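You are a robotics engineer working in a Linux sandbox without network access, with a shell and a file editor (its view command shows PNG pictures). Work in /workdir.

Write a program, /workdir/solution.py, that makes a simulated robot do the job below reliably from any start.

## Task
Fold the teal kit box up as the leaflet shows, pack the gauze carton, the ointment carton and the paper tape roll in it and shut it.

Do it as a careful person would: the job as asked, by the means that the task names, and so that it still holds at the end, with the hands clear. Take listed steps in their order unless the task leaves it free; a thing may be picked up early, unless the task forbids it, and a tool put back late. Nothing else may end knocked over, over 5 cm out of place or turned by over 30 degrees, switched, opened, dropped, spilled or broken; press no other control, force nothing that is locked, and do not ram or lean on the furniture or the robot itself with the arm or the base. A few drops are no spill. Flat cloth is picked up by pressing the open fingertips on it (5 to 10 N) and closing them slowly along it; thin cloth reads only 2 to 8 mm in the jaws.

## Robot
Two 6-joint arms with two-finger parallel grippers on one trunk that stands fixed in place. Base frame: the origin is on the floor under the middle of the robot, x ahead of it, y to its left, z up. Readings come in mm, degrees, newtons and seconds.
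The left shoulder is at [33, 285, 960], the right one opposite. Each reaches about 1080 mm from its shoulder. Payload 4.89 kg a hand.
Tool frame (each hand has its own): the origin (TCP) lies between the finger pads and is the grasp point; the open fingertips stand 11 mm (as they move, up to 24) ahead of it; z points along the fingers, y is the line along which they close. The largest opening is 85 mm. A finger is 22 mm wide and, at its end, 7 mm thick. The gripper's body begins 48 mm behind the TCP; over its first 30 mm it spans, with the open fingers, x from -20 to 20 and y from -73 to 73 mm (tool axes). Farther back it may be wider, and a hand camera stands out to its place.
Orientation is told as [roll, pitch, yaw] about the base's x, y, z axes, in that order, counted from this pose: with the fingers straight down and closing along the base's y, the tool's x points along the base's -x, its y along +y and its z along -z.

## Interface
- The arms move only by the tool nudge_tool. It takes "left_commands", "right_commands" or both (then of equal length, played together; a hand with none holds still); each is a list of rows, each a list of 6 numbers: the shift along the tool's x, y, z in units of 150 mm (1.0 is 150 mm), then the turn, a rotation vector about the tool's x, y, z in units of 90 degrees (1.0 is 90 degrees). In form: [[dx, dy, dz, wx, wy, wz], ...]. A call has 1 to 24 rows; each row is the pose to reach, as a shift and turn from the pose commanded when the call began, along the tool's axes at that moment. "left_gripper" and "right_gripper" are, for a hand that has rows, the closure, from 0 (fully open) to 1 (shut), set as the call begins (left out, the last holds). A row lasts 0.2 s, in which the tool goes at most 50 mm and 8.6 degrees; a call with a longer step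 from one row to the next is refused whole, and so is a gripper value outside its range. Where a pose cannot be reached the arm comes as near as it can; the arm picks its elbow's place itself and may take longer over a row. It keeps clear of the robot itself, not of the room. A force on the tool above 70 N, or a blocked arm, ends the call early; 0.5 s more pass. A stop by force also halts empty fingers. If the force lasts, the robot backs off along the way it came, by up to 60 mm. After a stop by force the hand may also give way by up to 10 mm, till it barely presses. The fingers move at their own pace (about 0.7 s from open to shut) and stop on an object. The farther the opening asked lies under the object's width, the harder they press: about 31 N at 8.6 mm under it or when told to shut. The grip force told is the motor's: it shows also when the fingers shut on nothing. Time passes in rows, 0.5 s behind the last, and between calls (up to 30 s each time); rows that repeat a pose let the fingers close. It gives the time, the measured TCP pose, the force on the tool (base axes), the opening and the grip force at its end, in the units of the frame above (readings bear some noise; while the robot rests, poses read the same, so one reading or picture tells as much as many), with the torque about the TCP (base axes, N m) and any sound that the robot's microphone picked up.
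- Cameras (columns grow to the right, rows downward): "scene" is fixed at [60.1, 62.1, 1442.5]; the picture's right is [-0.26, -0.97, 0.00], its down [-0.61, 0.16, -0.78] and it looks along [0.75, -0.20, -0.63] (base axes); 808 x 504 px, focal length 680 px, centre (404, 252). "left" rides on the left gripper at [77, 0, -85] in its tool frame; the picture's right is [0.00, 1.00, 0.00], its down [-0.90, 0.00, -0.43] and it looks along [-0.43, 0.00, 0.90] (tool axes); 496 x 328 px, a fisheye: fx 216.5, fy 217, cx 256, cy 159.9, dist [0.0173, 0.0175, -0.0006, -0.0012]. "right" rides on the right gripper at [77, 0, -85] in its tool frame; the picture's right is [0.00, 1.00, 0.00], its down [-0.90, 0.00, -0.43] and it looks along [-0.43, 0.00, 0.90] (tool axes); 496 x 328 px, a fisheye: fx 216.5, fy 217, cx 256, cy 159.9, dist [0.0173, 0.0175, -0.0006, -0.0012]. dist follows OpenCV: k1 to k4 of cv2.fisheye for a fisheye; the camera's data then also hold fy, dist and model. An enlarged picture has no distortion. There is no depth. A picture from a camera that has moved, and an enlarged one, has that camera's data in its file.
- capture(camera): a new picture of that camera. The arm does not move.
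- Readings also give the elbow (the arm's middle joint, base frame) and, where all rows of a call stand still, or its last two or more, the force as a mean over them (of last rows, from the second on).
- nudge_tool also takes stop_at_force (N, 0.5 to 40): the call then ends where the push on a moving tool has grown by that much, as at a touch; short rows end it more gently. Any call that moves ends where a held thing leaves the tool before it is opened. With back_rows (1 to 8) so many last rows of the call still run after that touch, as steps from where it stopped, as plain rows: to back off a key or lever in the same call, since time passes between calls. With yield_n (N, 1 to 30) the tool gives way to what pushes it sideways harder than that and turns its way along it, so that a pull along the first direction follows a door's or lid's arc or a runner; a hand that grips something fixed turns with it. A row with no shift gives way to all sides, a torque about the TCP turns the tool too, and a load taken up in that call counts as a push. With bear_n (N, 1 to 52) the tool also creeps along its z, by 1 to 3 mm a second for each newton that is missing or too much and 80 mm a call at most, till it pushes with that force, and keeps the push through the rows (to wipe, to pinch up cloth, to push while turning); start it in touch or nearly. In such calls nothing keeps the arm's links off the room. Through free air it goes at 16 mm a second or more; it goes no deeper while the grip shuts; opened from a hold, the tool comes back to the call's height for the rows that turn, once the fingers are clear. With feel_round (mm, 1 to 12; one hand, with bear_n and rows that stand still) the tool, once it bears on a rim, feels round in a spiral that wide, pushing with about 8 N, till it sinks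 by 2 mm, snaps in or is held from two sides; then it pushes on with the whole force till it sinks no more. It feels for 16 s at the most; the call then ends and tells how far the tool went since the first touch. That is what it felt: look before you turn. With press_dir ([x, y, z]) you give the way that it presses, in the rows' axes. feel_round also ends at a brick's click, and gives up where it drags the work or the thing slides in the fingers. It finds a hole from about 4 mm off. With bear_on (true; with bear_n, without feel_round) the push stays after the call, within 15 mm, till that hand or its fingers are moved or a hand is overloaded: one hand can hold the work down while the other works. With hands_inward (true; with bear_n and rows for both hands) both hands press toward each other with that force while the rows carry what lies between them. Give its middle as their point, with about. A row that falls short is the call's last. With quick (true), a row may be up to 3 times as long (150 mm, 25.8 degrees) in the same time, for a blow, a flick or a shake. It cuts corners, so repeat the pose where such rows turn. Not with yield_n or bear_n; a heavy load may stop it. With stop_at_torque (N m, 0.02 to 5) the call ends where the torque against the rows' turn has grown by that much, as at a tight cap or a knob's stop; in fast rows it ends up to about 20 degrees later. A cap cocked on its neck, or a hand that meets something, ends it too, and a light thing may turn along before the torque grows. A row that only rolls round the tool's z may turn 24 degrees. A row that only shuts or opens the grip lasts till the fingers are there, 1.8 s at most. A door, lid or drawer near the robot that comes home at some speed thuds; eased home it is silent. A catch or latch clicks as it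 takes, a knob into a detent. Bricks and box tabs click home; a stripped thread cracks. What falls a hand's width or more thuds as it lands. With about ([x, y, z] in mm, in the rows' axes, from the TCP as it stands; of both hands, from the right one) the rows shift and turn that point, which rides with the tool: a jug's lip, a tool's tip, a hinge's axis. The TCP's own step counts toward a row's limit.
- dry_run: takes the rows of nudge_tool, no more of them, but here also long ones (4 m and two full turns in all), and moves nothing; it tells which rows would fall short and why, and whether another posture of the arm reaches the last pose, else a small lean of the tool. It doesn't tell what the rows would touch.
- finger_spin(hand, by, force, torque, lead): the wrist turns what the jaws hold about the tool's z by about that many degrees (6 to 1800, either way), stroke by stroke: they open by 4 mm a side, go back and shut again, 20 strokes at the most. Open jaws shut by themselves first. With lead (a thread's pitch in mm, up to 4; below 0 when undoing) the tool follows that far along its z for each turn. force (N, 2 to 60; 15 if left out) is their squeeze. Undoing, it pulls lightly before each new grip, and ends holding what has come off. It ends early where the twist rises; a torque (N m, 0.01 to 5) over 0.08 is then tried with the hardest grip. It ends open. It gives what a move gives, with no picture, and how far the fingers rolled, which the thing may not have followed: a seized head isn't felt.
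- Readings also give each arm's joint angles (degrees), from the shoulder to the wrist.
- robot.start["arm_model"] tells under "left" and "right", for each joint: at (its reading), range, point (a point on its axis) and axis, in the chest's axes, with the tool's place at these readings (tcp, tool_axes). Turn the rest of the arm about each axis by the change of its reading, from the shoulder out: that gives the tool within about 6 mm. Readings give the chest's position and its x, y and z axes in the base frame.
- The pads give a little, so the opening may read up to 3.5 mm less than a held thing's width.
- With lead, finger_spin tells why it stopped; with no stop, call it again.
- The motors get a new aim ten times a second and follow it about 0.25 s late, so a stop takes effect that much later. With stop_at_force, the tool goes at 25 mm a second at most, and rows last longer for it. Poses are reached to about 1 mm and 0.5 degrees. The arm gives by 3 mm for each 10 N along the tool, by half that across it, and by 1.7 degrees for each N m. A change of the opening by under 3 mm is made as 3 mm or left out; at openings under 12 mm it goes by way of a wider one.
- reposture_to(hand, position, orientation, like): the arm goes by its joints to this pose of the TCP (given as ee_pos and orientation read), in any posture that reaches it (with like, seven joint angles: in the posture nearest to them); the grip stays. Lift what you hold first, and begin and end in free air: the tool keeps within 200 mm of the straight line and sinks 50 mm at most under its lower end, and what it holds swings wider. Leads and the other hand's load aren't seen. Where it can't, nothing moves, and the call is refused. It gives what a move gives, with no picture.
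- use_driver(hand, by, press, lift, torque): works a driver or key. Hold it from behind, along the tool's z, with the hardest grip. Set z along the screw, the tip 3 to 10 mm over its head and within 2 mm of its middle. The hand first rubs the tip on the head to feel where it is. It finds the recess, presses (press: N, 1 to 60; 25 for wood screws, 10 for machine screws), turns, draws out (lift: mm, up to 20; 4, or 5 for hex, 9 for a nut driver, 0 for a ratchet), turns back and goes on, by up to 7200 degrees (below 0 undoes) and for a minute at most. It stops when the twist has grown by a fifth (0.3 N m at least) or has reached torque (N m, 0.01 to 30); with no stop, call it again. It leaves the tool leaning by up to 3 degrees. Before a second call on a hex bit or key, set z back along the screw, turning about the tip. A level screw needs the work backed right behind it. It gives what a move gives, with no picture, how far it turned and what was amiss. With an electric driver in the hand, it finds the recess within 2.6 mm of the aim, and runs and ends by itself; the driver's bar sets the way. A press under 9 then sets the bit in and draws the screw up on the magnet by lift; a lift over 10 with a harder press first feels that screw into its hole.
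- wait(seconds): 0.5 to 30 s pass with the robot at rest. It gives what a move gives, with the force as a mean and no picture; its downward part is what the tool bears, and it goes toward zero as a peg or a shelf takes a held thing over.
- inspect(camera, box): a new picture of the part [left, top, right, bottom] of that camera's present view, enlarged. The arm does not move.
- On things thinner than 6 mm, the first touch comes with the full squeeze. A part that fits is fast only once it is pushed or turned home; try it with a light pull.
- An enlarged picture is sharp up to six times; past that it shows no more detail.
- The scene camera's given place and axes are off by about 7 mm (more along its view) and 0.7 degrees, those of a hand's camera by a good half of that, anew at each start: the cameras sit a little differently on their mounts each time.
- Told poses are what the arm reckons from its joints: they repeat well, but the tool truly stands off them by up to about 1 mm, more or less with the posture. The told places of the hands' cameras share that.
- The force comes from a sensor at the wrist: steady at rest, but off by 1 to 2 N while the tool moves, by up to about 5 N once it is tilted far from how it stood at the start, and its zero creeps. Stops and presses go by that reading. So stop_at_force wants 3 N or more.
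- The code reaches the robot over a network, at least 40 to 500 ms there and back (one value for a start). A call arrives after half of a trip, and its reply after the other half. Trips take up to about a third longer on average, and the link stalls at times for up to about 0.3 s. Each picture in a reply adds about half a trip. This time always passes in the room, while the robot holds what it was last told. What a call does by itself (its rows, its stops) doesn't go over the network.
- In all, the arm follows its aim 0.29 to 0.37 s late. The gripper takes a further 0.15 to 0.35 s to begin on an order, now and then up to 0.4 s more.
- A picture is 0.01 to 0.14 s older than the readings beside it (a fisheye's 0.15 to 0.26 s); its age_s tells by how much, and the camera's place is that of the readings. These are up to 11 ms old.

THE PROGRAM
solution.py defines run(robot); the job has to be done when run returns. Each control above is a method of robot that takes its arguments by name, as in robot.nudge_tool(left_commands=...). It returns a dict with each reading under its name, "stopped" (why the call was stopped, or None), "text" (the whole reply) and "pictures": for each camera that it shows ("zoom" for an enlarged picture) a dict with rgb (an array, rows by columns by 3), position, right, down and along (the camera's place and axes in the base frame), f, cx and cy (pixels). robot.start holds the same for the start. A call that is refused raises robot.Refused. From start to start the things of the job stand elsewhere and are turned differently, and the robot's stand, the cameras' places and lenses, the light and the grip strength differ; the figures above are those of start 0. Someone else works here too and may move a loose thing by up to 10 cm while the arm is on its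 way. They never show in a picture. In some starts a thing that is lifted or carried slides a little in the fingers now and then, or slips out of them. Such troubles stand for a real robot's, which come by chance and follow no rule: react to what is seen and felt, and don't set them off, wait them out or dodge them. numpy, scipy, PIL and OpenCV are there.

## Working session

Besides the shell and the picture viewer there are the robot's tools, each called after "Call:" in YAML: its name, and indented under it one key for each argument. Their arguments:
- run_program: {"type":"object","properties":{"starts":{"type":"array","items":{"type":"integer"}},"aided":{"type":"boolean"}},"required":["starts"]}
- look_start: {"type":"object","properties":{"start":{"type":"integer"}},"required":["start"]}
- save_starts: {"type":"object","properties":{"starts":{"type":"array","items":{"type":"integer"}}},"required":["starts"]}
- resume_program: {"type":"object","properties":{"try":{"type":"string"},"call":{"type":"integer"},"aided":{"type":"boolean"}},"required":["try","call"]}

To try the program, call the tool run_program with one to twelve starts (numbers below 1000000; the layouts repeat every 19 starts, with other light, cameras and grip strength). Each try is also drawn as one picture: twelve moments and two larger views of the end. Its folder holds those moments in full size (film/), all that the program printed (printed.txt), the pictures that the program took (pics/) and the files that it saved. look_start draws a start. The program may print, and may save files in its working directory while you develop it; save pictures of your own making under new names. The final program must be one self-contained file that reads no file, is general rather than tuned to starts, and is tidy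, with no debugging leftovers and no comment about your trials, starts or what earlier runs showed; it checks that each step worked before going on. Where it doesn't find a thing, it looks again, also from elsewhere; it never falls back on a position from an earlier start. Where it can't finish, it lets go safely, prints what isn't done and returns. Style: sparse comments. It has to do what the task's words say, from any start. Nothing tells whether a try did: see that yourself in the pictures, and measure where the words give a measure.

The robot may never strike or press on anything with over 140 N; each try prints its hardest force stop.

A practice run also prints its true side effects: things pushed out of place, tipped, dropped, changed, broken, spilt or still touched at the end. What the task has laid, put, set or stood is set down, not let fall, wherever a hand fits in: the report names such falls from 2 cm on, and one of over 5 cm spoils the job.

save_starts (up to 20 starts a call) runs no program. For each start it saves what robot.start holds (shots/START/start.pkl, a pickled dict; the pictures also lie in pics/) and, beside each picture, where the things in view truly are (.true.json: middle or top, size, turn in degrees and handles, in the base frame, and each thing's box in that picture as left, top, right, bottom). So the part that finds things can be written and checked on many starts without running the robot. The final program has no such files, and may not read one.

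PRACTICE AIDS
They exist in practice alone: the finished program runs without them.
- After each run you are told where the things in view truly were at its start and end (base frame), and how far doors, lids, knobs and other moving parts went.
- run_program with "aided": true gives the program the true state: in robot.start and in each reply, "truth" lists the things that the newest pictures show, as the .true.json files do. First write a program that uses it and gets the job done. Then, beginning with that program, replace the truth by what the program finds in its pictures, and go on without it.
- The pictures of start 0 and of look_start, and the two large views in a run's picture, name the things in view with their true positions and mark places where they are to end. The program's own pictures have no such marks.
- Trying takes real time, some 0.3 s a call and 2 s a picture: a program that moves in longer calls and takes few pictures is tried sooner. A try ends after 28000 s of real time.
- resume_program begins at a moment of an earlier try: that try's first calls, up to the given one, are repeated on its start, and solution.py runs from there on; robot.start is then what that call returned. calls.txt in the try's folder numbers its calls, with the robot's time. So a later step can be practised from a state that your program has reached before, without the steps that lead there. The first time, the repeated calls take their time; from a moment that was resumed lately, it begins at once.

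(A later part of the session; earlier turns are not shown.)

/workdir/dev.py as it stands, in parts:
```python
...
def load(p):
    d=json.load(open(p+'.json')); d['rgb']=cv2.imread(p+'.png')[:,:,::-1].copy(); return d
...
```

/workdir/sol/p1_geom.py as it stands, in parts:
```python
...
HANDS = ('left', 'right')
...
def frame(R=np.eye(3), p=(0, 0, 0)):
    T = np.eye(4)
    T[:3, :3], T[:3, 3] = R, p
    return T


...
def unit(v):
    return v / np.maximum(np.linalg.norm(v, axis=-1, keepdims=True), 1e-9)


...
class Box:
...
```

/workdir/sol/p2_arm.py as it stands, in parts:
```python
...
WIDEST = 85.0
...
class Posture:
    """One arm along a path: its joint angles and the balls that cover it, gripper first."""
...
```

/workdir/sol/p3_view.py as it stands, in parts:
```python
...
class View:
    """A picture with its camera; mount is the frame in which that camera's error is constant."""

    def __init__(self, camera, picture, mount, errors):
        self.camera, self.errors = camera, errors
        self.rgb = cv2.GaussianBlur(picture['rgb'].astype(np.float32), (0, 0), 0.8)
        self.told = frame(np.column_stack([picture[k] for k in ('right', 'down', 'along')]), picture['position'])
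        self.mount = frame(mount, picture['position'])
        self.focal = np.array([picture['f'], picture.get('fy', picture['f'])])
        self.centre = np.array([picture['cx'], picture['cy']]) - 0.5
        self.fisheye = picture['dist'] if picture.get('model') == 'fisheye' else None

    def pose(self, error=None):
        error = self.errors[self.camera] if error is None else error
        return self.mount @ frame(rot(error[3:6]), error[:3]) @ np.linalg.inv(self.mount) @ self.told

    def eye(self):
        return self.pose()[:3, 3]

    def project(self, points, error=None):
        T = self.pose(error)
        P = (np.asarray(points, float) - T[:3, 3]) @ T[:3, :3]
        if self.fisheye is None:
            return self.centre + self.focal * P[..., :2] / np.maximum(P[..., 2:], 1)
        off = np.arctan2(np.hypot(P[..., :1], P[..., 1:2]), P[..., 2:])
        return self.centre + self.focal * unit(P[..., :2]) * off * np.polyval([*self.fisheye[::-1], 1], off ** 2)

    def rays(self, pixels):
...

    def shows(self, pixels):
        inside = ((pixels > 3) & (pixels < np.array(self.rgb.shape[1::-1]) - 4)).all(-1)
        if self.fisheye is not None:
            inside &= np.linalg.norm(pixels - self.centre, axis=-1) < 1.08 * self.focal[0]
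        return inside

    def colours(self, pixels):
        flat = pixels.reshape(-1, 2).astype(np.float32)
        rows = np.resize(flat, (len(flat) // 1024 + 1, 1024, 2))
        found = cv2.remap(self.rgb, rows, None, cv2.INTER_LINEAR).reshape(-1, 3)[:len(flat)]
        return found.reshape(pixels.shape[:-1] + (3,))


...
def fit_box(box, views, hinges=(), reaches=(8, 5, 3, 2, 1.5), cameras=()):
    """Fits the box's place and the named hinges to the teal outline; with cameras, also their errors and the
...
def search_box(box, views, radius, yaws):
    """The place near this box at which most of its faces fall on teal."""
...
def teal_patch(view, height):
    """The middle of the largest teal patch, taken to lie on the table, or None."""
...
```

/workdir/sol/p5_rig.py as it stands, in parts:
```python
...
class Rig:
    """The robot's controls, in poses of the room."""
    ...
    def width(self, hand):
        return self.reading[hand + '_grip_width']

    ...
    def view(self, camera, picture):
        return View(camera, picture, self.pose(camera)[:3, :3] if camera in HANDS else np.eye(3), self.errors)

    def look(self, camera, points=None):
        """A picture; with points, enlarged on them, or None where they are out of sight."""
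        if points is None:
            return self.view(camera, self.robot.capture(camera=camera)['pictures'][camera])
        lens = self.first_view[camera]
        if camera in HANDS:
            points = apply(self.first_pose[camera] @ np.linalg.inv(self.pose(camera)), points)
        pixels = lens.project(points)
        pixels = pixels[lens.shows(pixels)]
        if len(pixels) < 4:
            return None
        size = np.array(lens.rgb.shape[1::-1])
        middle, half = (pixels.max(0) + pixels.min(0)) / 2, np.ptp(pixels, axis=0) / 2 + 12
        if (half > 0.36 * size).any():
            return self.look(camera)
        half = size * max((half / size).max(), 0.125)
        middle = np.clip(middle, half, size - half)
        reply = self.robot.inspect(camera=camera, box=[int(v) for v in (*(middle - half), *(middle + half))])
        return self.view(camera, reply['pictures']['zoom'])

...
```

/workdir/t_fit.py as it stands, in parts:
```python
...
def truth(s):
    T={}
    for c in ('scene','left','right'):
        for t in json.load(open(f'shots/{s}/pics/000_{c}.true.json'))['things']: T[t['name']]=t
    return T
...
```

```bash
cd /workdir && for i in 4 5 6 7 8 12 13; do echo "### e$i"; cat exp/e$i.py; done; cat t_fit.py dev.py mont.py
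```

```text
### e4
def run(robot):
    b=Bot(robot); f=Frame(b,(656,-90),-132)
    TO=(0,0,11)
    A=lambda t: arc_pose(f,-1,t,35 if t<90 else max(20,35-(t-90)/4),-15,-20)
    for top,w in ((142,(30,)),(142,(30,30)),(158,(10,))):
        b.go(left=[A(t) for t in np.linspace(70,top,12)],hold=1); f.see()
        for s in w: b.take(robot.wait(seconds=s))
        f.rep('held',TO); f.see()
        b.go(left=[A(t) for t in np.linspace(top,65,10)]); f.see()
    b.go(left=up(b,'left',80),right=up(b,'right',80))
    RL=ori(0,-20,-15)
    b.go(left=f.W((0,0,90),RL),right=f.W((190,10,90),ori(180,45)),rg=1)
    b.go(left=f.W((0,0,12),RL),right=f.W((175,10,-20),ori(180,45)))
    b.go(left=f.W((0,0,-2),RL),right=arc_pose(f,1,-5,45,0,10),step=10); f.rep('hold')
    ln=lambda t: 45 if t<70 else 45-(t-70)/4
    b.go(right=[arc_pose(f,1,t,ln(t),0,10) for t in range(0,161,5)]); f.rep('arc'); f.see()
    b.take(robot.wait(seconds=20)); f.see()
    b.go(right=[arc_pose(f,1,t,ln(t),0,10) for t in range(150,59,-10)]); f.rep('back'); f.see()
### e5
def run(robot):
    b=Bot(robot); f=Frame(b,(658,-90),-132)
    b.go(right=up(b,'right',70),left=up(b,'left',20),hold=2); b.sync()
    RL=ori(0,-10,-30)
    b.go(left=f.W((0,-30,20),RL)); b.go(left=f.W((0,-30,2),RL))
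    for sx in (1,-1):
        P=lambda t,**k: f.W(f.B.T@(ear_pose(f,sx,1,t,wall=89,**k)[0]-f.o)-[0,0,24],ori(180,0,15))
        b.go(right=P(-50,z=80)); b.go(right=P(-50))
        b.go(right=[P(t) for t in range(-40,161,10)])
        b.go(right=[P(t) for t in range(140,49,-15)])
        b.go(right=up(b,'right',70))
    RR=ori(180,15,25)
    b.go(left=up(b,'left',80))
    b.go(left=f.W((20,-110,90),ori(180,0,-15)),right=f.W((0,30,90),RR))
    b.go(right=f.W((0,30,15),RR)); b.go(right=f.W((0,30,-1),RR)); f.rep('hold')
    for sx in (1,-1):
        P=lambda t,**k: f.W(f.B.T@(ear_pose(f,sx,-1,t,wall=89,**k)[0]-f.o)-[0,0,24],ori(180,0,-12))
        b.go(left=P(-50,z=80)); b.go(left=P(-50))
        b.go(left=[P(t) for t in list(range(-40,151,10))+[154]]); f.see(); b.take(robot.wait(seconds=10))
        b.go(left=[P(t) for t in range(140,60,-15)]); f.see()
        b.go(left=up(b,'left',70))
    b.go(left=fr_pose(f,(-200,70),45,80))
    b.go(left=fr_pose(f,(-200,-16),45,80))
    b.go(left=fr_pose(f,fr_arc(-3,45),45,80),step=10); f.rep('under')
    b.go(left=[fr_pose(f,fr_arc(t,45),45,80) for t in range(0,46,5)]); f.rep('45')
    b.go(left=[fr_pose(f,fr_arc(t,45,L=100-(t-45)*1),45,80-(t-45)*1.77) for t in range(45,91,5)]); f.rep('90'); f.see((0,-60,20),130)
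    def S(t): f.rep(t); f.see((0,-60,30),130)
    def P(be,r=36):
        a=np.radians(be); e=np.array([np.sin(a),np.cos(a)]); n=np.array([-np.cos(a),np.sin(a)])
        h=np.array([-74,49.4])+7*np.array([np.sin(min(a,1.57)),np.cos(min(a,1.57))])
        return fr_pose(f,h+r*e+1.4*n,float(np.interp(be,[0,90],[45,20])),0)
    b.go(left=P(0),step=10); S('up')
    c=0
    for be in (30,60,90):
        b.go(left=[P(t) for t in np.linspace(c,be,7)]); S(be); c=be
### e6
def run(robot):
    b=Bot(robot); f=Frame(b,(658,-90),-132)
    b.take(robot.wait(seconds=5))
    b.go(left=fr_pose(f,(-135,60),30,0),hold=2); b.cmd['left']=b.pose('left'); f.see((0,-60,30),130)
    def G(y,z,lean,w=40,off=None): return f.W((0,y,z),ori(180,0,-lean),off or (0,0,21))
    R=ori(180,0,0); sg=np.sign(R[1,1])
    def Pt(p,lean): return G(p[0],p[1],lean,off=(0,sg*27,21))
    def S(t): f.rep(t,(0,0,24)); print('   w',b.last['left_grip_width'],b.last['left_grip_force'],[l for l in b.last['text'].split('\n') if 'sound' in l or 'click' in l]); f.see((0,-60,30),130)
    b.go(left=Pt((-140,45),35),lg=1-40/85)
    path=[Pt((-74-1.4-r*np.cos(np.radians(t)),1.4+r*np.sin(np.radians(t))),35) for t,r in zip(range(45,91,9),np.linspace(70,90,6))]
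    b.go(left=path); S('up')
    def P(be,r=34):
        a=np.radians(be); e=np.array([np.sin(a),np.cos(a)]); n=np.array([-np.cos(a),np.sin(a)])
        h=np.array([-74,49.4])+7*np.array([np.sin(a*.7),np.cos(a*.7)])
        return Pt(h+r*e+1.4*n,float(np.interp(be,[0,80],[35,0])))
    b.go(left=[P(t) for t in range(0,81,8)]); S(80)
    for z in (48,40,30,20,8):
        b.go(left=G(-58.5,z,0),step=4); S(z)
    for w in (28,18,0):
        b.go(left=G(-58.5-(40-max(w,10))*0.41,7,0),lg=1-w/85,step=2,hold=3); S(w)
    b.take(robot.wait(seconds=2))
    b.go(left=G(-68,7,0),lg=1-30/85,hold=3); b.go(left=G(-68,90,0)); S('off')
### e7
def run(robot):
    b=Bot(robot); f=Frame(b,(657,-90),-132)
    def S(t,p=(0,80,30),w=200): f.rep(t); f.see(p,w)
    b.go(right=up(b,'right',90),lg=1,hold=3); b.sync()
    b.go(left=f.W((0,-70,60),ori(180,0,0)),right=f.W((150,110,90),ori(180,40)))
    b.go(left=f.W((0,-70,44),ori(180,0,0)),step=3,hold=2); S('top',(0,-60,30),130)
    b.go(left=f.W((0,-70,80),ori(180,0,0))); S('rel',(0,-60,30),130)
    RL=ori(180,-10,-20)
    P=lambda t,**k: lift_pose(f,1,t,spin=180,**k)
    b.go(left=f.W((0,-10,80),RL),right=P(-12,depth=-40))
    b.go(left=f.W((0,-10,15),RL),right=P(-12))
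    b.go(left=f.W((0,-10,-1),RL)); S('under')
    b.go(right=[P(t) for t in range(-5,91,5)]); S('90')
    b.go(right=[P(t) for t in range(80,29,-10)]); S('back')
    b.go(right=P(30,depth=-70))
    def Q(th,r=130,off=0):
        a=np.radians(th); return f.W((20,74+r*np.cos(a)-(1.4+off)*np.sin(a),1.4+r*np.sin(a)+(1.4+off)*np.cos(a)),ori(180,20,0),(0,7,24))
    b.go(right=f.W((190,130,150),ori(180,30)))
    b.go(right=Q(65,130,10))
    b.go(right=[Q(t) for t in range(55,24,-5)]); S('25')
    b.go(right=Q(60)); S('rel')
    b.go(right=[Q(t) for t in range(45,-1,-5)],hold=2); S('0')
    b.go(right=Q(45)); S('rel')
    b.go(right=[Q(t) for t in range(20,-1,-5)],hold=2); b.take(robot.wait(seconds=10))
    b.go(right=Q(35)); S('rel')
### e8
def run(robot):
    b=Bot(robot); f=Frame(b,(654,-87),-134); TO=(0,0,11)
    def S(t,p=(0,180,30),w=170): f.rep(t); f.see(p,w)
    b.go(left=up(b,'left',90),right=up(b,'right',50),hold=2); b.sync()
    RV=ori(180)
    b.go(left=f.W((0,-70.5,80),RV),lg=1-35/85)
    b.go(left=f.W((0,-70.5,15),RV)); b.go(lg=1,hold=4)
    f=Frame(b,(552,-6),-134.4)
    b.go(left=f.W((0,-70.5,15),RV),step=15)
    b.go(lg=1-35/85,hold=3); b.go(left=up(b,'left',70)); b.go(lg=1); S('moved'); f=boxf(b)
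    RL=ori(180,-10,-25)
    b.go(left=f.W((0,-70.5,62),RL)); b.go(left=f.W((0,-70.5,47),RL))
    for sx in (1,-1):
        P=lambda t,**k: f.W(f.B.T@(ear_pose(f,sx,1,t,wall=89,**k)[0]-f.o)-[0,0,24],ori(180,0,15))
        b.go(right=P(55,z=80)); b.go(right=P(55))
        b.go(right=[P(t) for t in list(range(60,151,10))+[156]]); b.take(robot.wait(seconds=10))
        b.go(right=[P(t) for t in range(140,59,-15)])
        b.go(right=up(b,'right',70))
    S('ears'); f=boxf(b)
    RL=ori(90,-5,-10)
    P=lambda t,**k: lift_pose(f,1,t,spin=180,**k)
    b.go(left=up(b,'left',40))
    b.go(left=f.W((0,10,80),RL),right=f.W((190,110,90),ori(180,50))); b.go(left=f.W((0,10,15),RL),right=P(-12,depth=-50)); b.go(left=f.W((0,10,-2),RL),right=P(-12))
    b.go(right=[P(t) for t in range(-5,46,10)]); S('45')
    b.go(right=[P(t) for t in range(50,91,10)]); S('90')
    b.go(right=[P(t) for t in range(70,19,-10)]); b.go(right=P(20,depth=-70)); S('rest'); f=boxf(b)
    def Q(th,x,R,r=130,off=0):
        a=np.radians(th); return f.W((x,74+r*np.cos(a)-(1.4+off)*np.sin(a),1.4+r*np.sin(a)+(1.4+off)*np.cos(a)),R,TO)
    R=ori(270,0,5)
    b.go(right=f.W((190,150,170),ori(200,30)),rg=0); b.go(right=Q(55,36,R,off=15))
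    b.go(right=[Q(t,36,R,off=1) for t in range(45,-1,-5)])
    def saw(a,pre):
        Q=rv([0,a,0]); return f.W(np.array([50,0,0])+Q@[-14,204,2.8]-[0,0,pre],Q@R,TO)
    b.go(right=saw(0,3),hold=1); b.go(left=up(b,'left',20)); b.go(left=up(b,'left',90)); S('flat')
    ln=lambda t: float(np.interp(t,[80,170],[35,10]))
    A=lambda t: flap_pose(f,(-87.2,200),(-1,0),t,40,ln(t),20,s=12)
    p=A(42)
    b.go(left=(p[0]+f.B@[-50,-20,90],p[1]))
    b.go(right=saw(14,3),left=(p[0]+f.B@[-35,0,3],p[1]),turn=3)
    b.go(left=p,step=8); S('under')
    b.go(right=saw(-2,8),turn=3,hold=1); S('0')
    b.go(left=[A(t) for t in range(50,171,8)],hold=1); S('170')
    b.take(robot.wait(seconds=10))
    b.go(left=[A(t) for t in range(160,69,-10)]); S('back')
    b.go(left=up(b,'left',70),right=up(b,'right',20)); b.go(right=up(b,'right',50)); S('free'); f=boxf(b)
    RH=ori(0,-15,-20)
    ln=lambda t: float(np.interp(t,[80,170],[45,15]))
    A=lambda t: flap_pose(f,(87.2,200),(1,0),t,40,ln(t),0,s=12)
    p=A(-12)
    b.go(right=(p[0]+f.B@[40,0,90],p[1]),left=f.W((-15,190,80),RH),rg=1)
    b.go(right=(p[0]+f.B@[40,0,0],p[1]),left=f.W((-15,190,15),RH))
    b.go(right=p,left=f.W((-15,190,-1),RH))
    b.go(right=[A(t) for t in range(-6,171,8)],hold=1); S('170')
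    b.take(robot.wait(seconds=10))
    b.go(right=[A(t) for t in range(160,69,-10)]); S('back')
### e12
def run(robot):
    b=Bot(robot); f=Frame(b,(550,-9),-136); TO=(0,0,11)
    def S(t,p=(0,180,30),w=170): f.rep(t); f.see(p,w)
    P=lambda t,**k: lift_pose(f,1,t,r=27,xe=75,hy=260,spin=180,**k)
    b.go(right=up(b,'right',70))
    b.go(right=f.W((170,290,60),ori(180,50))); b.go(right=P(-15,depth=-40)); b.go(right=P(-15,depth=13))
    b.go(right=[P(t,depth=13) for t in range(-5,116,10)],hold=1); S('flap up')
    b.take(robot.wait(seconds=10))
    b.go(right=[P(t,depth=13) for t in range(105,39,-10)]); b.go(right=P(40,depth=-40)); b.go(right=up(b,'right',60),left=up(b,'left',20))
    b.go(left=up(b,'left',90),hold=1); b.sync(); S('back')
    f=boxf(b)
    def Fp(lam,pre=4.5,ye=-63,dz=0): return fr_pose(f,(ye,50.8+(75.4+ye)*np.tan(np.radians(lam))-pre+dz),lam,0)
    fin=np.array([[x,y,z] for x in (-11,11) for y in (42.5,49.5) for z in np.arange(-19,11.1,2)])
    def C(bw,ld,s=80,x=70,gap=0,rho=45,back=None):
        a=np.radians(bw); c=np.radians(bw+ld); h=np.array([0,74+48*np.cos(a),1.4+48*np.sin(a)])
        e=np.array([0,np.cos(c),np.sin(c)]); n=np.array([0,np.sin(c),-np.cos(c)])
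        R=rv([-rho,0,0])@ori(180,60); sg=-np.sign(R[1,1])
        tip=np.array([0,sg*46,11]); Q=(fin*[1,sg,1]-tip)@R.T+[x,0,0]; Q=Q[Q[:,0]<88.6]
        B=(fin*[1,-sg,1]-tip)@R.T+[x,0,0]; B=B[B[:,0]<92]
        p=h+n*(1.4+gap-(Q@n).min())
        if back is not None: s=(75.4+back-B[:,1].min()-p[1])/e[1]
        return f.W(p+s*e+[x,0,0],R,tip)
    p=C(-5,0,s=-5,x=74,rho=20)
    b.go(left=Fp(35,dz=50),right=f.W((190,140,90),ori(180,50)),rg=0)
    b.go(left=Fp(35,dz=15),right=(p[0]+f.B@[60,0,0],p[1]))
    b.go(left=Fp(35),right=p); S('hold',(0,40,60),200)
    b.go(right=[C(t,0,s=np.interp(t,[20,70],[-5,80]),x=np.interp(t,[20,70],[74,70]),rho=np.interp(t,[0,90],[20,45])) for t in range(0,91,6)]); S('bw90',(0,40,60),200)
    V=lambda ld,back=0: C(90,ld,rho=min(45,105-ld),back=back)
    b.go(right=[C(90,t) for t in range(10,41,10)]+[V(50,4),V(56,1),V(62)],hold=1); S(62,(0,0,60),170)
    for lam,ld in ((20,61),(5,60),(5,66),(5,72),(5,78)):
        b.go(left=Fp(lam),right=V(ld),turn=3,step=5,hold=1); S((lam,ld),(0,-30,60),130)
    b.go(left=Fp(5,ye=-72,dz=10),step=5); b.go(left=Fp(5,ye=-110,dz=60)); S('off',(0,0,60),170)
    b.go(right=[V(t) for t in range(80,93,2)],hold=1); S('92',(0,0,60),170)
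    b.go(right=up(b,'right',60),step=5); S('free',(0,0,60),170)
    b.take(robot.wait(seconds=20)); S('later',(0,0,60),170)
### e13
def run(robot):
    b=Bot(robot); b.cap(); f=boxf(b)
    def S(t,p=(0,180,30),w=170): f.rep(t); f.see(p,w)
    def Fp(lam,pre=5,ye=-63,dz=0): return fr_pose(f,(ye,50.8+(75.4+ye)*np.tan(np.radians(lam))-pre+dz),lam,0)
    fin=np.array([[x,y,z] for x in (-11,11) for y in (42.5,49.5) for z in np.arange(-19,11.1,2)])
    def C(bw,ld,s=80,x=70,gap=0,rho=45,back=None):
        a=np.radians(bw); c=np.radians(bw+ld); h=np.array([0,74+48*np.cos(a),1.4+48*np.sin(a)])
        e=np.array([0,np.cos(c),np.sin(c)]); n=np.array([0,np.sin(c),-np.cos(c)])
        R=rv([-rho,0,0])@ori(180,60); sg=-np.sign(R[1,1])
        tip=np.array([0,sg*46,11]); Q=(fin*[1,sg,1]-tip)@R.T+[x,0,0]; Q=Q[Q[:,0]<88.6]
        B=(fin*[1,-sg,1]-tip)@R.T+[x,0,0]; B=B[B[:,0]<92]
        p=h+n*(1.4+gap-(Q@n).min())
        if back is not None: s=(75.4+back-B[:,1].min()-p[1])/e[1]
        return f.W(p+s*e+[x,0,0],R,tip)
    p=C(-3,0,x=74,rho=20)
    b.go(left=Fp(5,dz=50),right=f.W((190,220,90),ori(180,50)),rg=0)
    b.go(left=Fp(5,dz=15),right=(p[0]+f.B@[60,0,0],p[1]))
    b.go(left=Fp(5),right=p); S('hold',(0,40,60),200)
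    K=lambda c: C(.62*c,.38*c,x=np.interp(c,[20,70],[74,70]),rho=np.interp(c,[0,90],[20,45]))
    b.go(right=[K(c) for c in range(0,61,6)]); S('60',(0,40,60),200)
    b.go(right=[K(c) for c in range(66,121,6)]); S('120',(0,40,60),200)
    V=lambda ld,back=0: C(90,ld,rho=min(45,105-ld),back=back)
    b.go(right=[K(128),K(136),V(52,4)],left=[Fp(15),Fp(30),Fp(40)],hold=1); S(52,(0,0,60),170)
    b.go(right=[V(56,1),V(62)],hold=1); S(62,(0,0,60),170)
    for lam,ld in ((20,61),(5,60),(5,66),(5,72),(5,78)):
        b.go(left=Fp(lam),right=V(ld),turn=3,step=5,hold=1); S((lam,ld),(0,-30,60),130)
    b.go(left=Fp(5,ye=-72,dz=10),step=5); b.go(left=Fp(5,ye=-110,dz=60)); S('off',(0,0,60),170)
    b.go(right=[V(t) for t in range(80,93,2)],hold=1); S('92',(0,0,60),170)
    b.go(right=up(b,'right',60),step=5); S('free',(0,0,60),170)
    b.take(robot.wait(seconds=20)); S('later',(0,0,60),170)
import pickle,json,time,sys
for p in ('p1_geom','p2_arm','p3_view'): exec(open(f'sol/{p}.py').read())
np.set_printoptions(suppress=True,precision=2,linewidth=200)
def tool(d,h): return frame(Rotation.from_euler('xyz',d[h+'_orientation'],degrees=True).as_matrix()@DOWN,d[h+'_ee_pos'])
def truth(s):
    T={}
    for c in ('scene','left','right'):
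        for t in json.load(open(f'shots/{s}/pics/000_{c}.true.json'))['things']: T[t['name']]=t
    return T
def start_views(s):
    d=pickle.load(open(f'shots/{s}/start.pkl','rb')); E={c:np.zeros(6) for c in ('scene','left','right')}
    return d,[View(c,d['pictures'][c],np.eye(3) if c=='scene' else tool(d,c)[:3,:3],E) for c in E]
if __name__=='__main__':
  for s in range(19):
    d,V=start_views(s); t=truth(s)['teal kit box']; t0=time.time()
    if s<2:
      for h in HANDS:
        q=joints(h,tool(d,h)); print(q,d[h+'_joint angles'],gap(chain(h,q)[0],tool(d,h)),chain(h,q)[1][10],d[h+'_elbow'])
    c=teal_patch(V[0],740)
    b=search_box(Box(frame(p=c)),V,110,range(0,360,8)); t1=time.time()
    b,sd=fit_box(b,V,reaches=(20,12,8,5,3,2),cameras=V[0].errors)
    print(s,b.T[:3,3]-t['centre']+[0,0,1],round(wrap(heading(b.T[:3,0])-t['yaw']),1),sd,[support(b,[v]) for v in V],round(t1-t0,1),round(time.time()-t1,1))
import json,numpy as np,cv2
def load(p):
    d=json.load(open(p+'.json')); d['rgb']=cv2.imread(p+'.png')[:,:,::-1].copy(); return d
def proj(c,P):
    P=np.asarray(P,float)-np.array(c['position'])
    x=P@np.array(c['right']);y=P@np.array(c['down']);z=P@np.array(c['along'])
    if c.get('model')=='fisheye':
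        r=np.hypot(x,y)+1e-9;t=np.arctan2(r,z);k=c['dist']
        td=t*(1+k[0]*t**2+k[1]*t**4+k[2]*t**6+k[3]*t**8)
        return np.stack([c['cx']+c['f']*td*x/r,c['cy']+c['fy']*td*y/r],-1)
    return np.stack([c['cx']+c['f']*x/z,c['cy']+c.get('fy',c['f'])*y/z],-1)
def rect(c,o,yaw,xr,yr,s,z):
    xs=np.arange(xr[0],xr[1],1/s);ys=np.arange(yr[1],yr[0],-1/s)
    X,Y=np.meshgrid(xs,ys);a=np.radians(yaw)
    P=np.stack([o[0]+X*np.cos(a)-Y*np.sin(a),o[1]+X*np.sin(a)+Y*np.cos(a),0*X+z],-1)
    uv=(proj(c,P)-0.5).astype(np.float32)
    return cv2.remap(c['rgb'],uv[...,0],uv[...,1],cv2.INTER_LINEAR)
import sys,cv2,glob,numpy as np
# usage: mont.py run cols width idx...   (idx of files in pics/, or 'f' for film)
run=glob.glob(f'runs/{sys.argv[1]}*')[0]; cols=int(sys.argv[2]); w=int(sys.argv[3]); sel=sys.argv[4:]
fs=sorted(glob.glob(run+'/pics/*.png'))
if sel and sel[0]=='f': fs=sorted(glob.glob(run+'/film/*.png')); sel=sel[1:]
elif sel and sel[0] in('zoom','left','right','scene'): fs=[f for f in fs if sel[0] in f.split('/')[-1]]; sel=sel[1:]
if sel:
    out=[]
    for s in sel:
        out+= fs[slice(*[int(x) if x else None for x in s.split(':')])] if ':' in s else [fs[int(s)]]
    fs=out
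I=[]
for f in fs:
    im=cv2.imread(f); im=cv2.resize(im,(w,int(w*.63)),interpolation=cv2.INTER_AREA)
    im=(255*(im/255.)**0.7).astype(np.uint8)
    cv2.putText(im,f.split('/')[-1][:-4],(4,14),0,.5,(0,255,255),1); I.append(im)
while len(I)%cols: I.append(I[0]*0)
cv2.imwrite('/tmp/a.png',np.vstack([np.hstack(I[k:k+cols]) for k in range(0,len(I),cols)]))
```

View /workdir/start0/pics/000_scene.png

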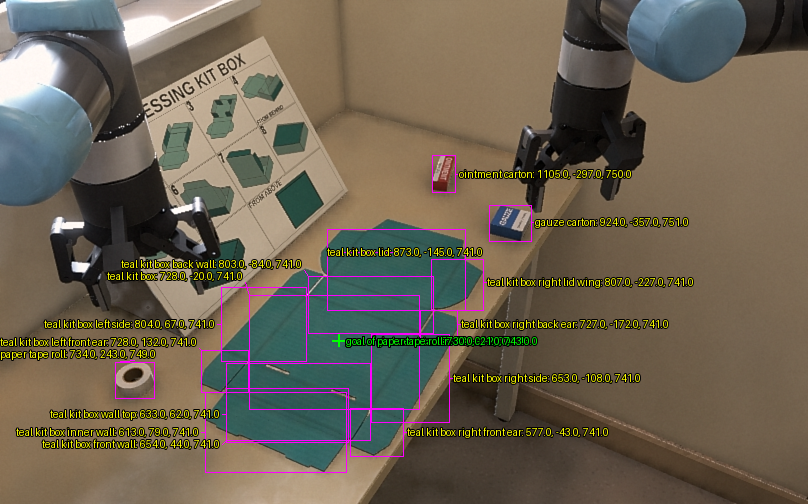

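```bash
cd /workdir && cat > /tmp/l.py <<'E'
exec(open('t_fit.py').read().split("if __name__")[0])
for s in range(19):
    T=truth(s); b=T['teal kit box']
    print(s,'box',b['centre'][:2],b['yaw'],*[f"{n.split()[0]} {T[n]['centre'][:2]} {T[n]['yaw']}" for n in T if not n.startswith('teal') and not n.startswith('goal')])
print(json.dumps(truth(2)['leaflet'] if 'leaflet' in truth(2) else list(truth(2))))
I=[cv2.resize(pickle.load(open(f'shots/{s}/start.pkl','rb'))['pictures']['scene']['rgb'],(404,252),interpolation=cv2.INTER_AREA) for s in range(19)]; I.append(I[0]*0)
cv2.imwrite('/tmp/a.png',np.vstack([np.hstack(I[k:k+4]) for k in range(0,20,4)])[:,:,::-1])
E
python /tmp/l.py
```

```text
0 box [728.0, -20.0] -131.0 gauze [924.0, -357.0] -38.0 ointment [1105.0, -297.0] 153.0 paper [734.0, 243.0] -72.0
1 box [726.0, -142.0] 52.0 gauze [911.0, -460.0] 143.0 ointment [1048.0, -430.0] -166.0 paper [417.0, 70.0] 71.0 leaflet [952.0, 31.0] -45.0
2 box [619.0, 316.0] -83.0 gauze [994.0, 304.0] 133.0 ointment [920.0, 549.0] -51.0 paper [391.0, 340.0] 145.0 leaflet [640.0, 646.0] 1.0
3 box [751.0, -277.0] 50.0 gauze [888.0, -529.0] -103.0 ointment [1030.0, -400.0] -166.0 paper [512.0, 142.0] -93.0 leaflet [862.0, -47.0] -42.0
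4 box [702.0, -166.0] -154.0 gauze [1035.0, -276.0] -159.0 ointment [946.0, -488.0] -118.0 paper [535.0, 17.0] -116.0
5 box [658.0, -114.0] -145.0 gauze [851.0, -414.0] 4.0 ointment [1011.0, -365.0] -116.0 paper [417.0, 71.0] -15.0 leaflet [931.0, -31.0] -46.0
6 box [658.0, 308.0] -110.0 gauze [1040.0, 215.0] 32.0 ointment [1008.0, 353.0] 58.0 paper [430.0, 224.0] -3.0 leaflet [749.0, 594.0] 1.0
7 box [678.0, -135.0] -134.0 gauze [1075.0, -367.0] -148.0 ointment [970.0, -340.0] 92.0 paper [483.0, 8.0] -152.0 leaflet [919.0, -18.0] -48.0
8 box [763.0, -186.0] -125.0 gauze [871.0, -464.0] 9.0 ointment [1028.0, -454.0] 164.0 paper [563.0, 143.0] 117.0 leaflet [951.0, 29.0] -45.0
9 box [627.0, -231.0] -130.0 gauze [1020.0, -331.0] -65.0 ointment [965.0, -560.0] 39.0 paper [572.0, 0.0] 17.0 leaflet [869.0, -36.0] -45.0
10 box [741.0, -39.0] -121.0 gauze [941.0, -324.0] -172.0 ointment [1051.0, -279.0] -91.0 paper [619.0, 198.0] -60.0
11 box [676.0, -82.0] -139.0 gauze [1066.0, -436.0] 68.0 ointment [950.0, -342.0] -176.0 paper [559.0, 224.0] 135.0
12 box [641.0, 253.0] -114.0 gauze [1068.0, 381.0] -3.0 ointment [1007.0, 240.0] -10.0 paper [393.0, 419.0] -30.0 leaflet [690.0, 539.0] 0.0
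13 box [720.0, -156.0] -162.0 gauze [932.0, -473.0] 27.0 ointment [1054.0, -425.0] -90.0 paper [671.0, 199.0] -14.0
14 box [616.0, 319.0] -107.0 gauze [959.0, 199.0] -76.0 ointment [1077.0, 202.0] -30.0 paper [368.0, 319.0] -57.0 leaflet [735.0, 595.0] 1.0
15 box [741.0, -34.0] -150.0 gauze [1009.0, -351.0] -138.0 ointment [1107.0, -253.0] -55.0 paper [556.0, 148.0] 48.0
16 box [644.0, -225.0] -161.0 gauze [892.0, -552.0] 22.0 ointment [983.0, -436.0] 161.0 paper [522.0, 52.0] 157.0
17 box [722.0, -195.0] -123.0 gauze [1120.0, -386.0] -177.0 ointment [955.0, -519.0] 169.0 paper [620.0, 247.0] 79.0 leaflet [929.0, 43.0] -48.0
18 box [711.0, 257.0] 118.0 gauze [941.0, 173.0] 136.0 ointment [986.0, 287.0] -116.0 paper [323.0, 236.0] 96.0 leaflet [665.0, 534.0] -3.0
{"name": "leaflet", "centre": [640.0, 646.0, 873.0], "size": [420.0, 193.0, 265.0], "yaw": 1.0, "tilt": 0, "foot_top_z": [740.0, 1005.0], "box": [416, 47, 505, 287]}
```

View /tmp/a.png

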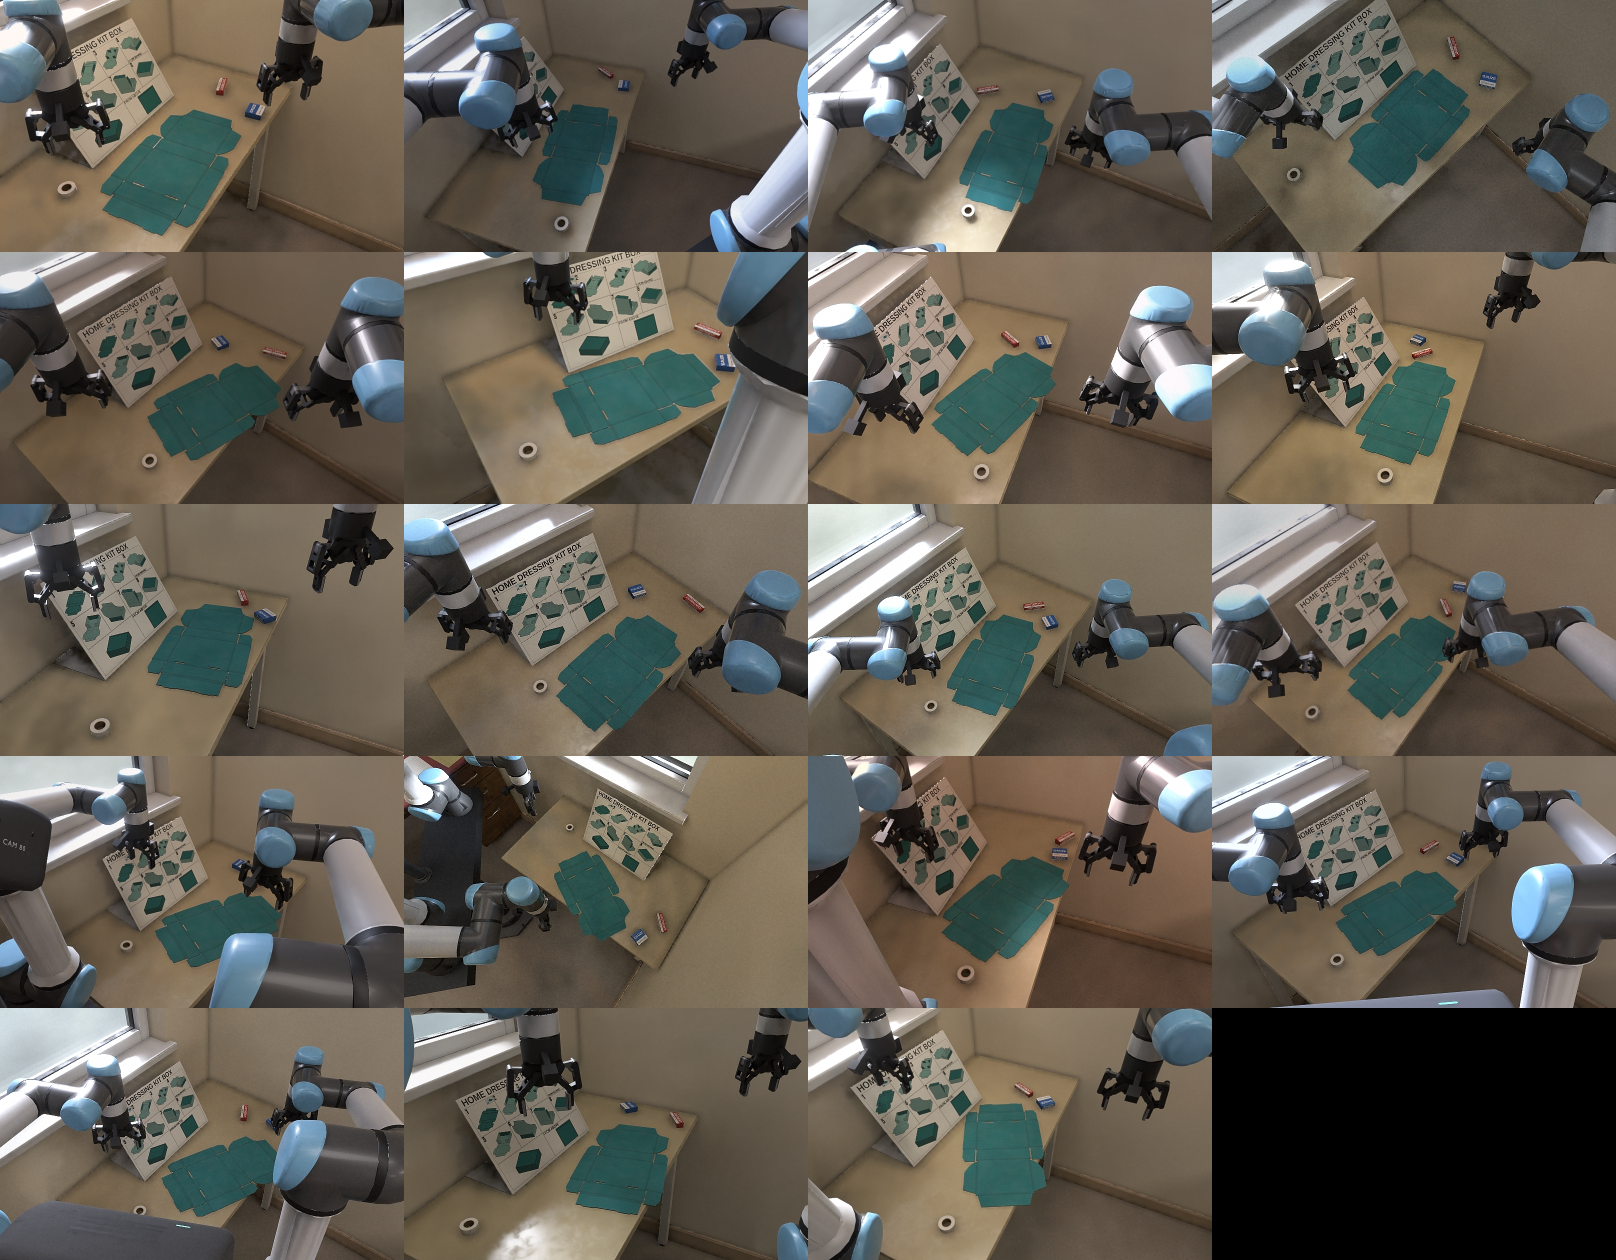

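```bash
cd /workdir && cat > t_sv.py <<'E'
exec(open('t_fit.py').read().split("if __name__")[0])
def survey(run):
    import glob
    V=[]
    for d in pickle.load(open(glob.glob(f'runs/{run}/views.pkl')[0],'rb')):
        v=View.__new__(View); v.__dict__=dict(d,rgb=d['rgb'].astype(np.float32)); V.append(v)
    return V
def sheet(I,cols,w,name='/tmp/a.png'):
    I=[cv2.resize(np.clip(i,0,255).astype(np.uint8),(w,int(w*.64)),interpolation=cv2.INTER_AREA) for i in I]
    while len(I)%cols: I.append(I[0]*0)
    cv2.imwrite(name,np.vstack([np.hstack(I[k:k+cols]) for k in range(0,len(I),cols)])[:,:,::-1])
if __name__=='__main__':
    sheet([v.rgb for r in ('031_start0','031_start2') for v in survey(r)[3:10]],4,400)
E
python t_sv.py
```

```text
(no output)
```

View /tmp/a.png

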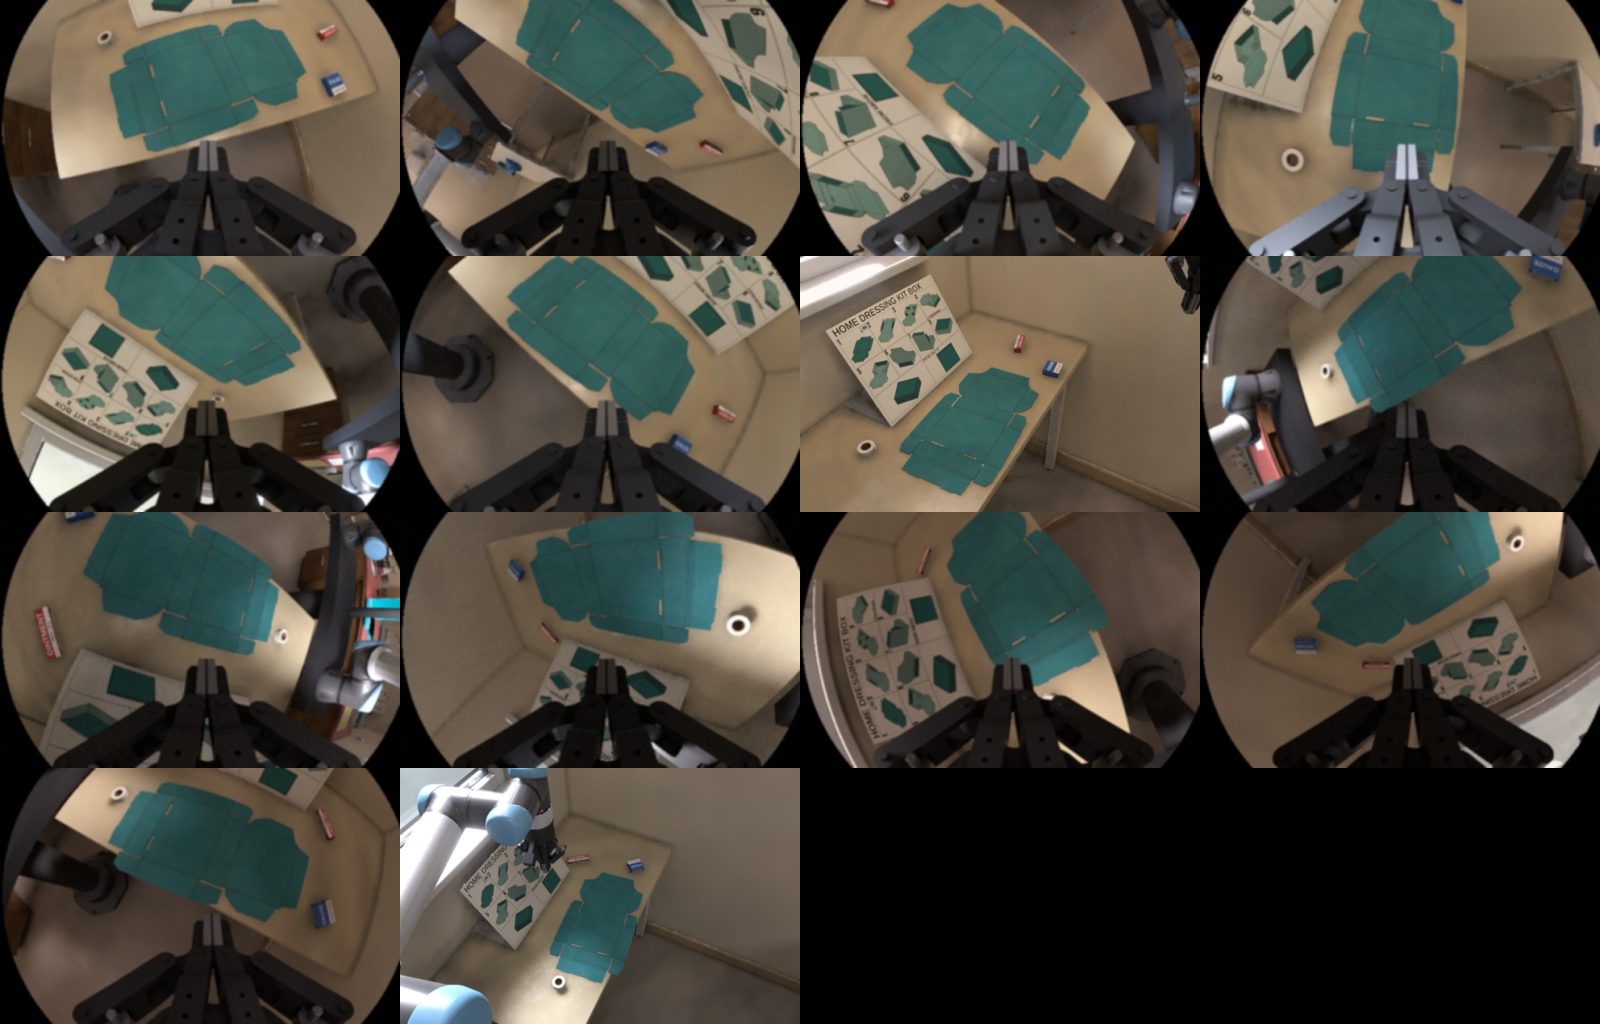

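```bash
cd /workdir && python - <<'E'
s=open('sol/p3_view.py').read()
s=s.replace('''    """A picture with its camera; mount is the frame in which that camera's error is constant."""

    def __init__(self, camera, picture, mount, errors):''','''    """A picture with its camera. Mount is the frame in which that camera's error is constant;
    balls (x, y, z, radius) cover the arms."""

    def __init__(self, camera, picture, mount, errors, balls):''')
s=s.replace('''        self.fisheye = picture['dist'] if picture.get('model') == 'fisheye' else None
''','''        self.fisheye = picture['dist'] if picture.get('model') == 'fisheye' else None
        self.size = np.array(self.rgb.shape[1::-1])
        self.pixels = np.stack(np.meshgrid(*(np.arange(1.5, n, 4) for n in self.size)), -1)
        self.clear = ~self.covered(balls)

    def covered(self, balls):
        """A coarse mask of what these balls hide."""
        offsets = balls[:, :3] - self.eye()
        sines = balls[:, 3] / np.linalg.norm(offsets, axis=1)
        outside = sines < 0.7
        return (self.rays(self.pixels) @ unit(offsets[outside]).T > np.sqrt(1 - sines[outside] ** 2)).any(-1)
''')
s=s.replace('''    def shows(self, pixels):
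        inside = ((pixels > 3) & (pixels < np.array(self.rgb.shape[1::-1]) - 4)).all(-1)
        if self.fisheye is not None:
            inside &= np.linalg.norm(pixels - self.centre, axis=-1) < 1.08 * self.focal[0]
        return inside
''','''    def inside(self, pixels):
        inside = ((pixels > 3) & (pixels < self.size - 4)).all(-1)
        if self.fisheye is not None:
            inside &= np.linalg.norm(pixels - self.centre, axis=-1) < 1.08 * self.focal[0]
        return inside

    def shows(self, pixels):
        cells = (np.clip(pixels, 0, self.size - 4) // 4).astype(int)
        return self.inside(pixels) & self.clear[cells[..., 1], cells[..., 0]]

    def sample(self, points):
        """The colours at points of the room; NaN where they are out of sight."""
        pixels = self.project(points)
        return np.where(self.shows(pixels)[..., None], self.colours(pixels), np.nan)
''')
open('sol/p3_view.py','w').write(s)
s=open('sol/p5_rig.py').read()
s=s.replace('''        return View(camera, picture, self.pose(camera)[:3, :3] if camera in HANDS else np.eye(3), self.errors)''',
'''        arms = [Posture(h, self.pose(h), min(self.width(h), WIDEST), self.load[h]) for h in HANDS]
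        balls = np.vstack([np.c_[arm.balls, arm.radii + 3] for arm in arms])
        return View(camera, picture, self.pose(camera)[:3, :3] if camera in HANDS else np.eye(3), self.errors, balls)''')
s=s.replace("pixels = pixels[lens.shows(pixels)]","pixels = pixels[lens.inside(pixels)]")
s=s.replace('''        size = np.array(lens.rgb.shape[1::-1])
''','''        size = lens.size
''')
open('sol/p5_rig.py','w').write(s)
E
cat > tb.py <<'E'
import pickle,json,time,sys,glob,os
for p in sorted(glob.glob('sol/p[1-8]*.py')):
    if 'survey' not in p: exec(compile(open(p).read(),p,'exec'))
np.set_printoptions(suppress=True,precision=1,linewidth=200)
class Still:
    def __init__(s,n): s.start=pickle.load(open(f'shots/{n}/start.pkl','rb'))
def truth(s):
    T={}
    for c in ('scene','left','right'):
        for t in json.load(open(f'shots/{s}/pics/000_{c}.true.json'))['things']: T[t['name']]=t
    return T
def sheet(I,cols,w,h=.64,name='/tmp/a.png'):
    I=[cv2.resize(np.clip(np.nan_to_num(i),0,255).astype(np.uint8),(w,int(w*h)),interpolation=cv2.INTER_AREA) for i in I]
    while len(I)%cols: I.append(I[0]*0)
    cv2.imwrite(name,np.vstack([np.hstack(I[k:k+cols]) for k in range(0,len(I),cols)])[:,:,::-1])
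def first(s):
    f=f'/tmp/first{s}.pkl'
    rig=Rig(Still(s)); V=list(rig.first_view.values())
    if os.path.exists(f):
        T,E=pickle.load(open(f,'rb')); rig.errors.update(E); return rig,V,Box(T)
    b=search_box(Box(frame(p=teal_patch(V[0],740))),V,110,range(0,360,8))
    b,sd=fit_box(b,V,reaches=(20,12,8,5,3,2),cameras=rig.errors)
    pickle.dump((b.T,rig.errors),open(f,'wb'))
    return rig,V,b
E
cat > /tmp/l.py <<'E'
exec(open('tb.py').read())
I=[]
for s in (0,5,12,16):
    rig,V,b=first(s)
    for v in V:
        m=cv2.resize(v.clear.astype(np.float32),tuple(v.size),interpolation=cv2.INTER_NEAREST)[...,None]
        I.append(v.rgb*1.3+(1-m)*[70,0,0])
sheet(I,3,480)
E
python /tmp/l.py
```

```text
(no output)
```

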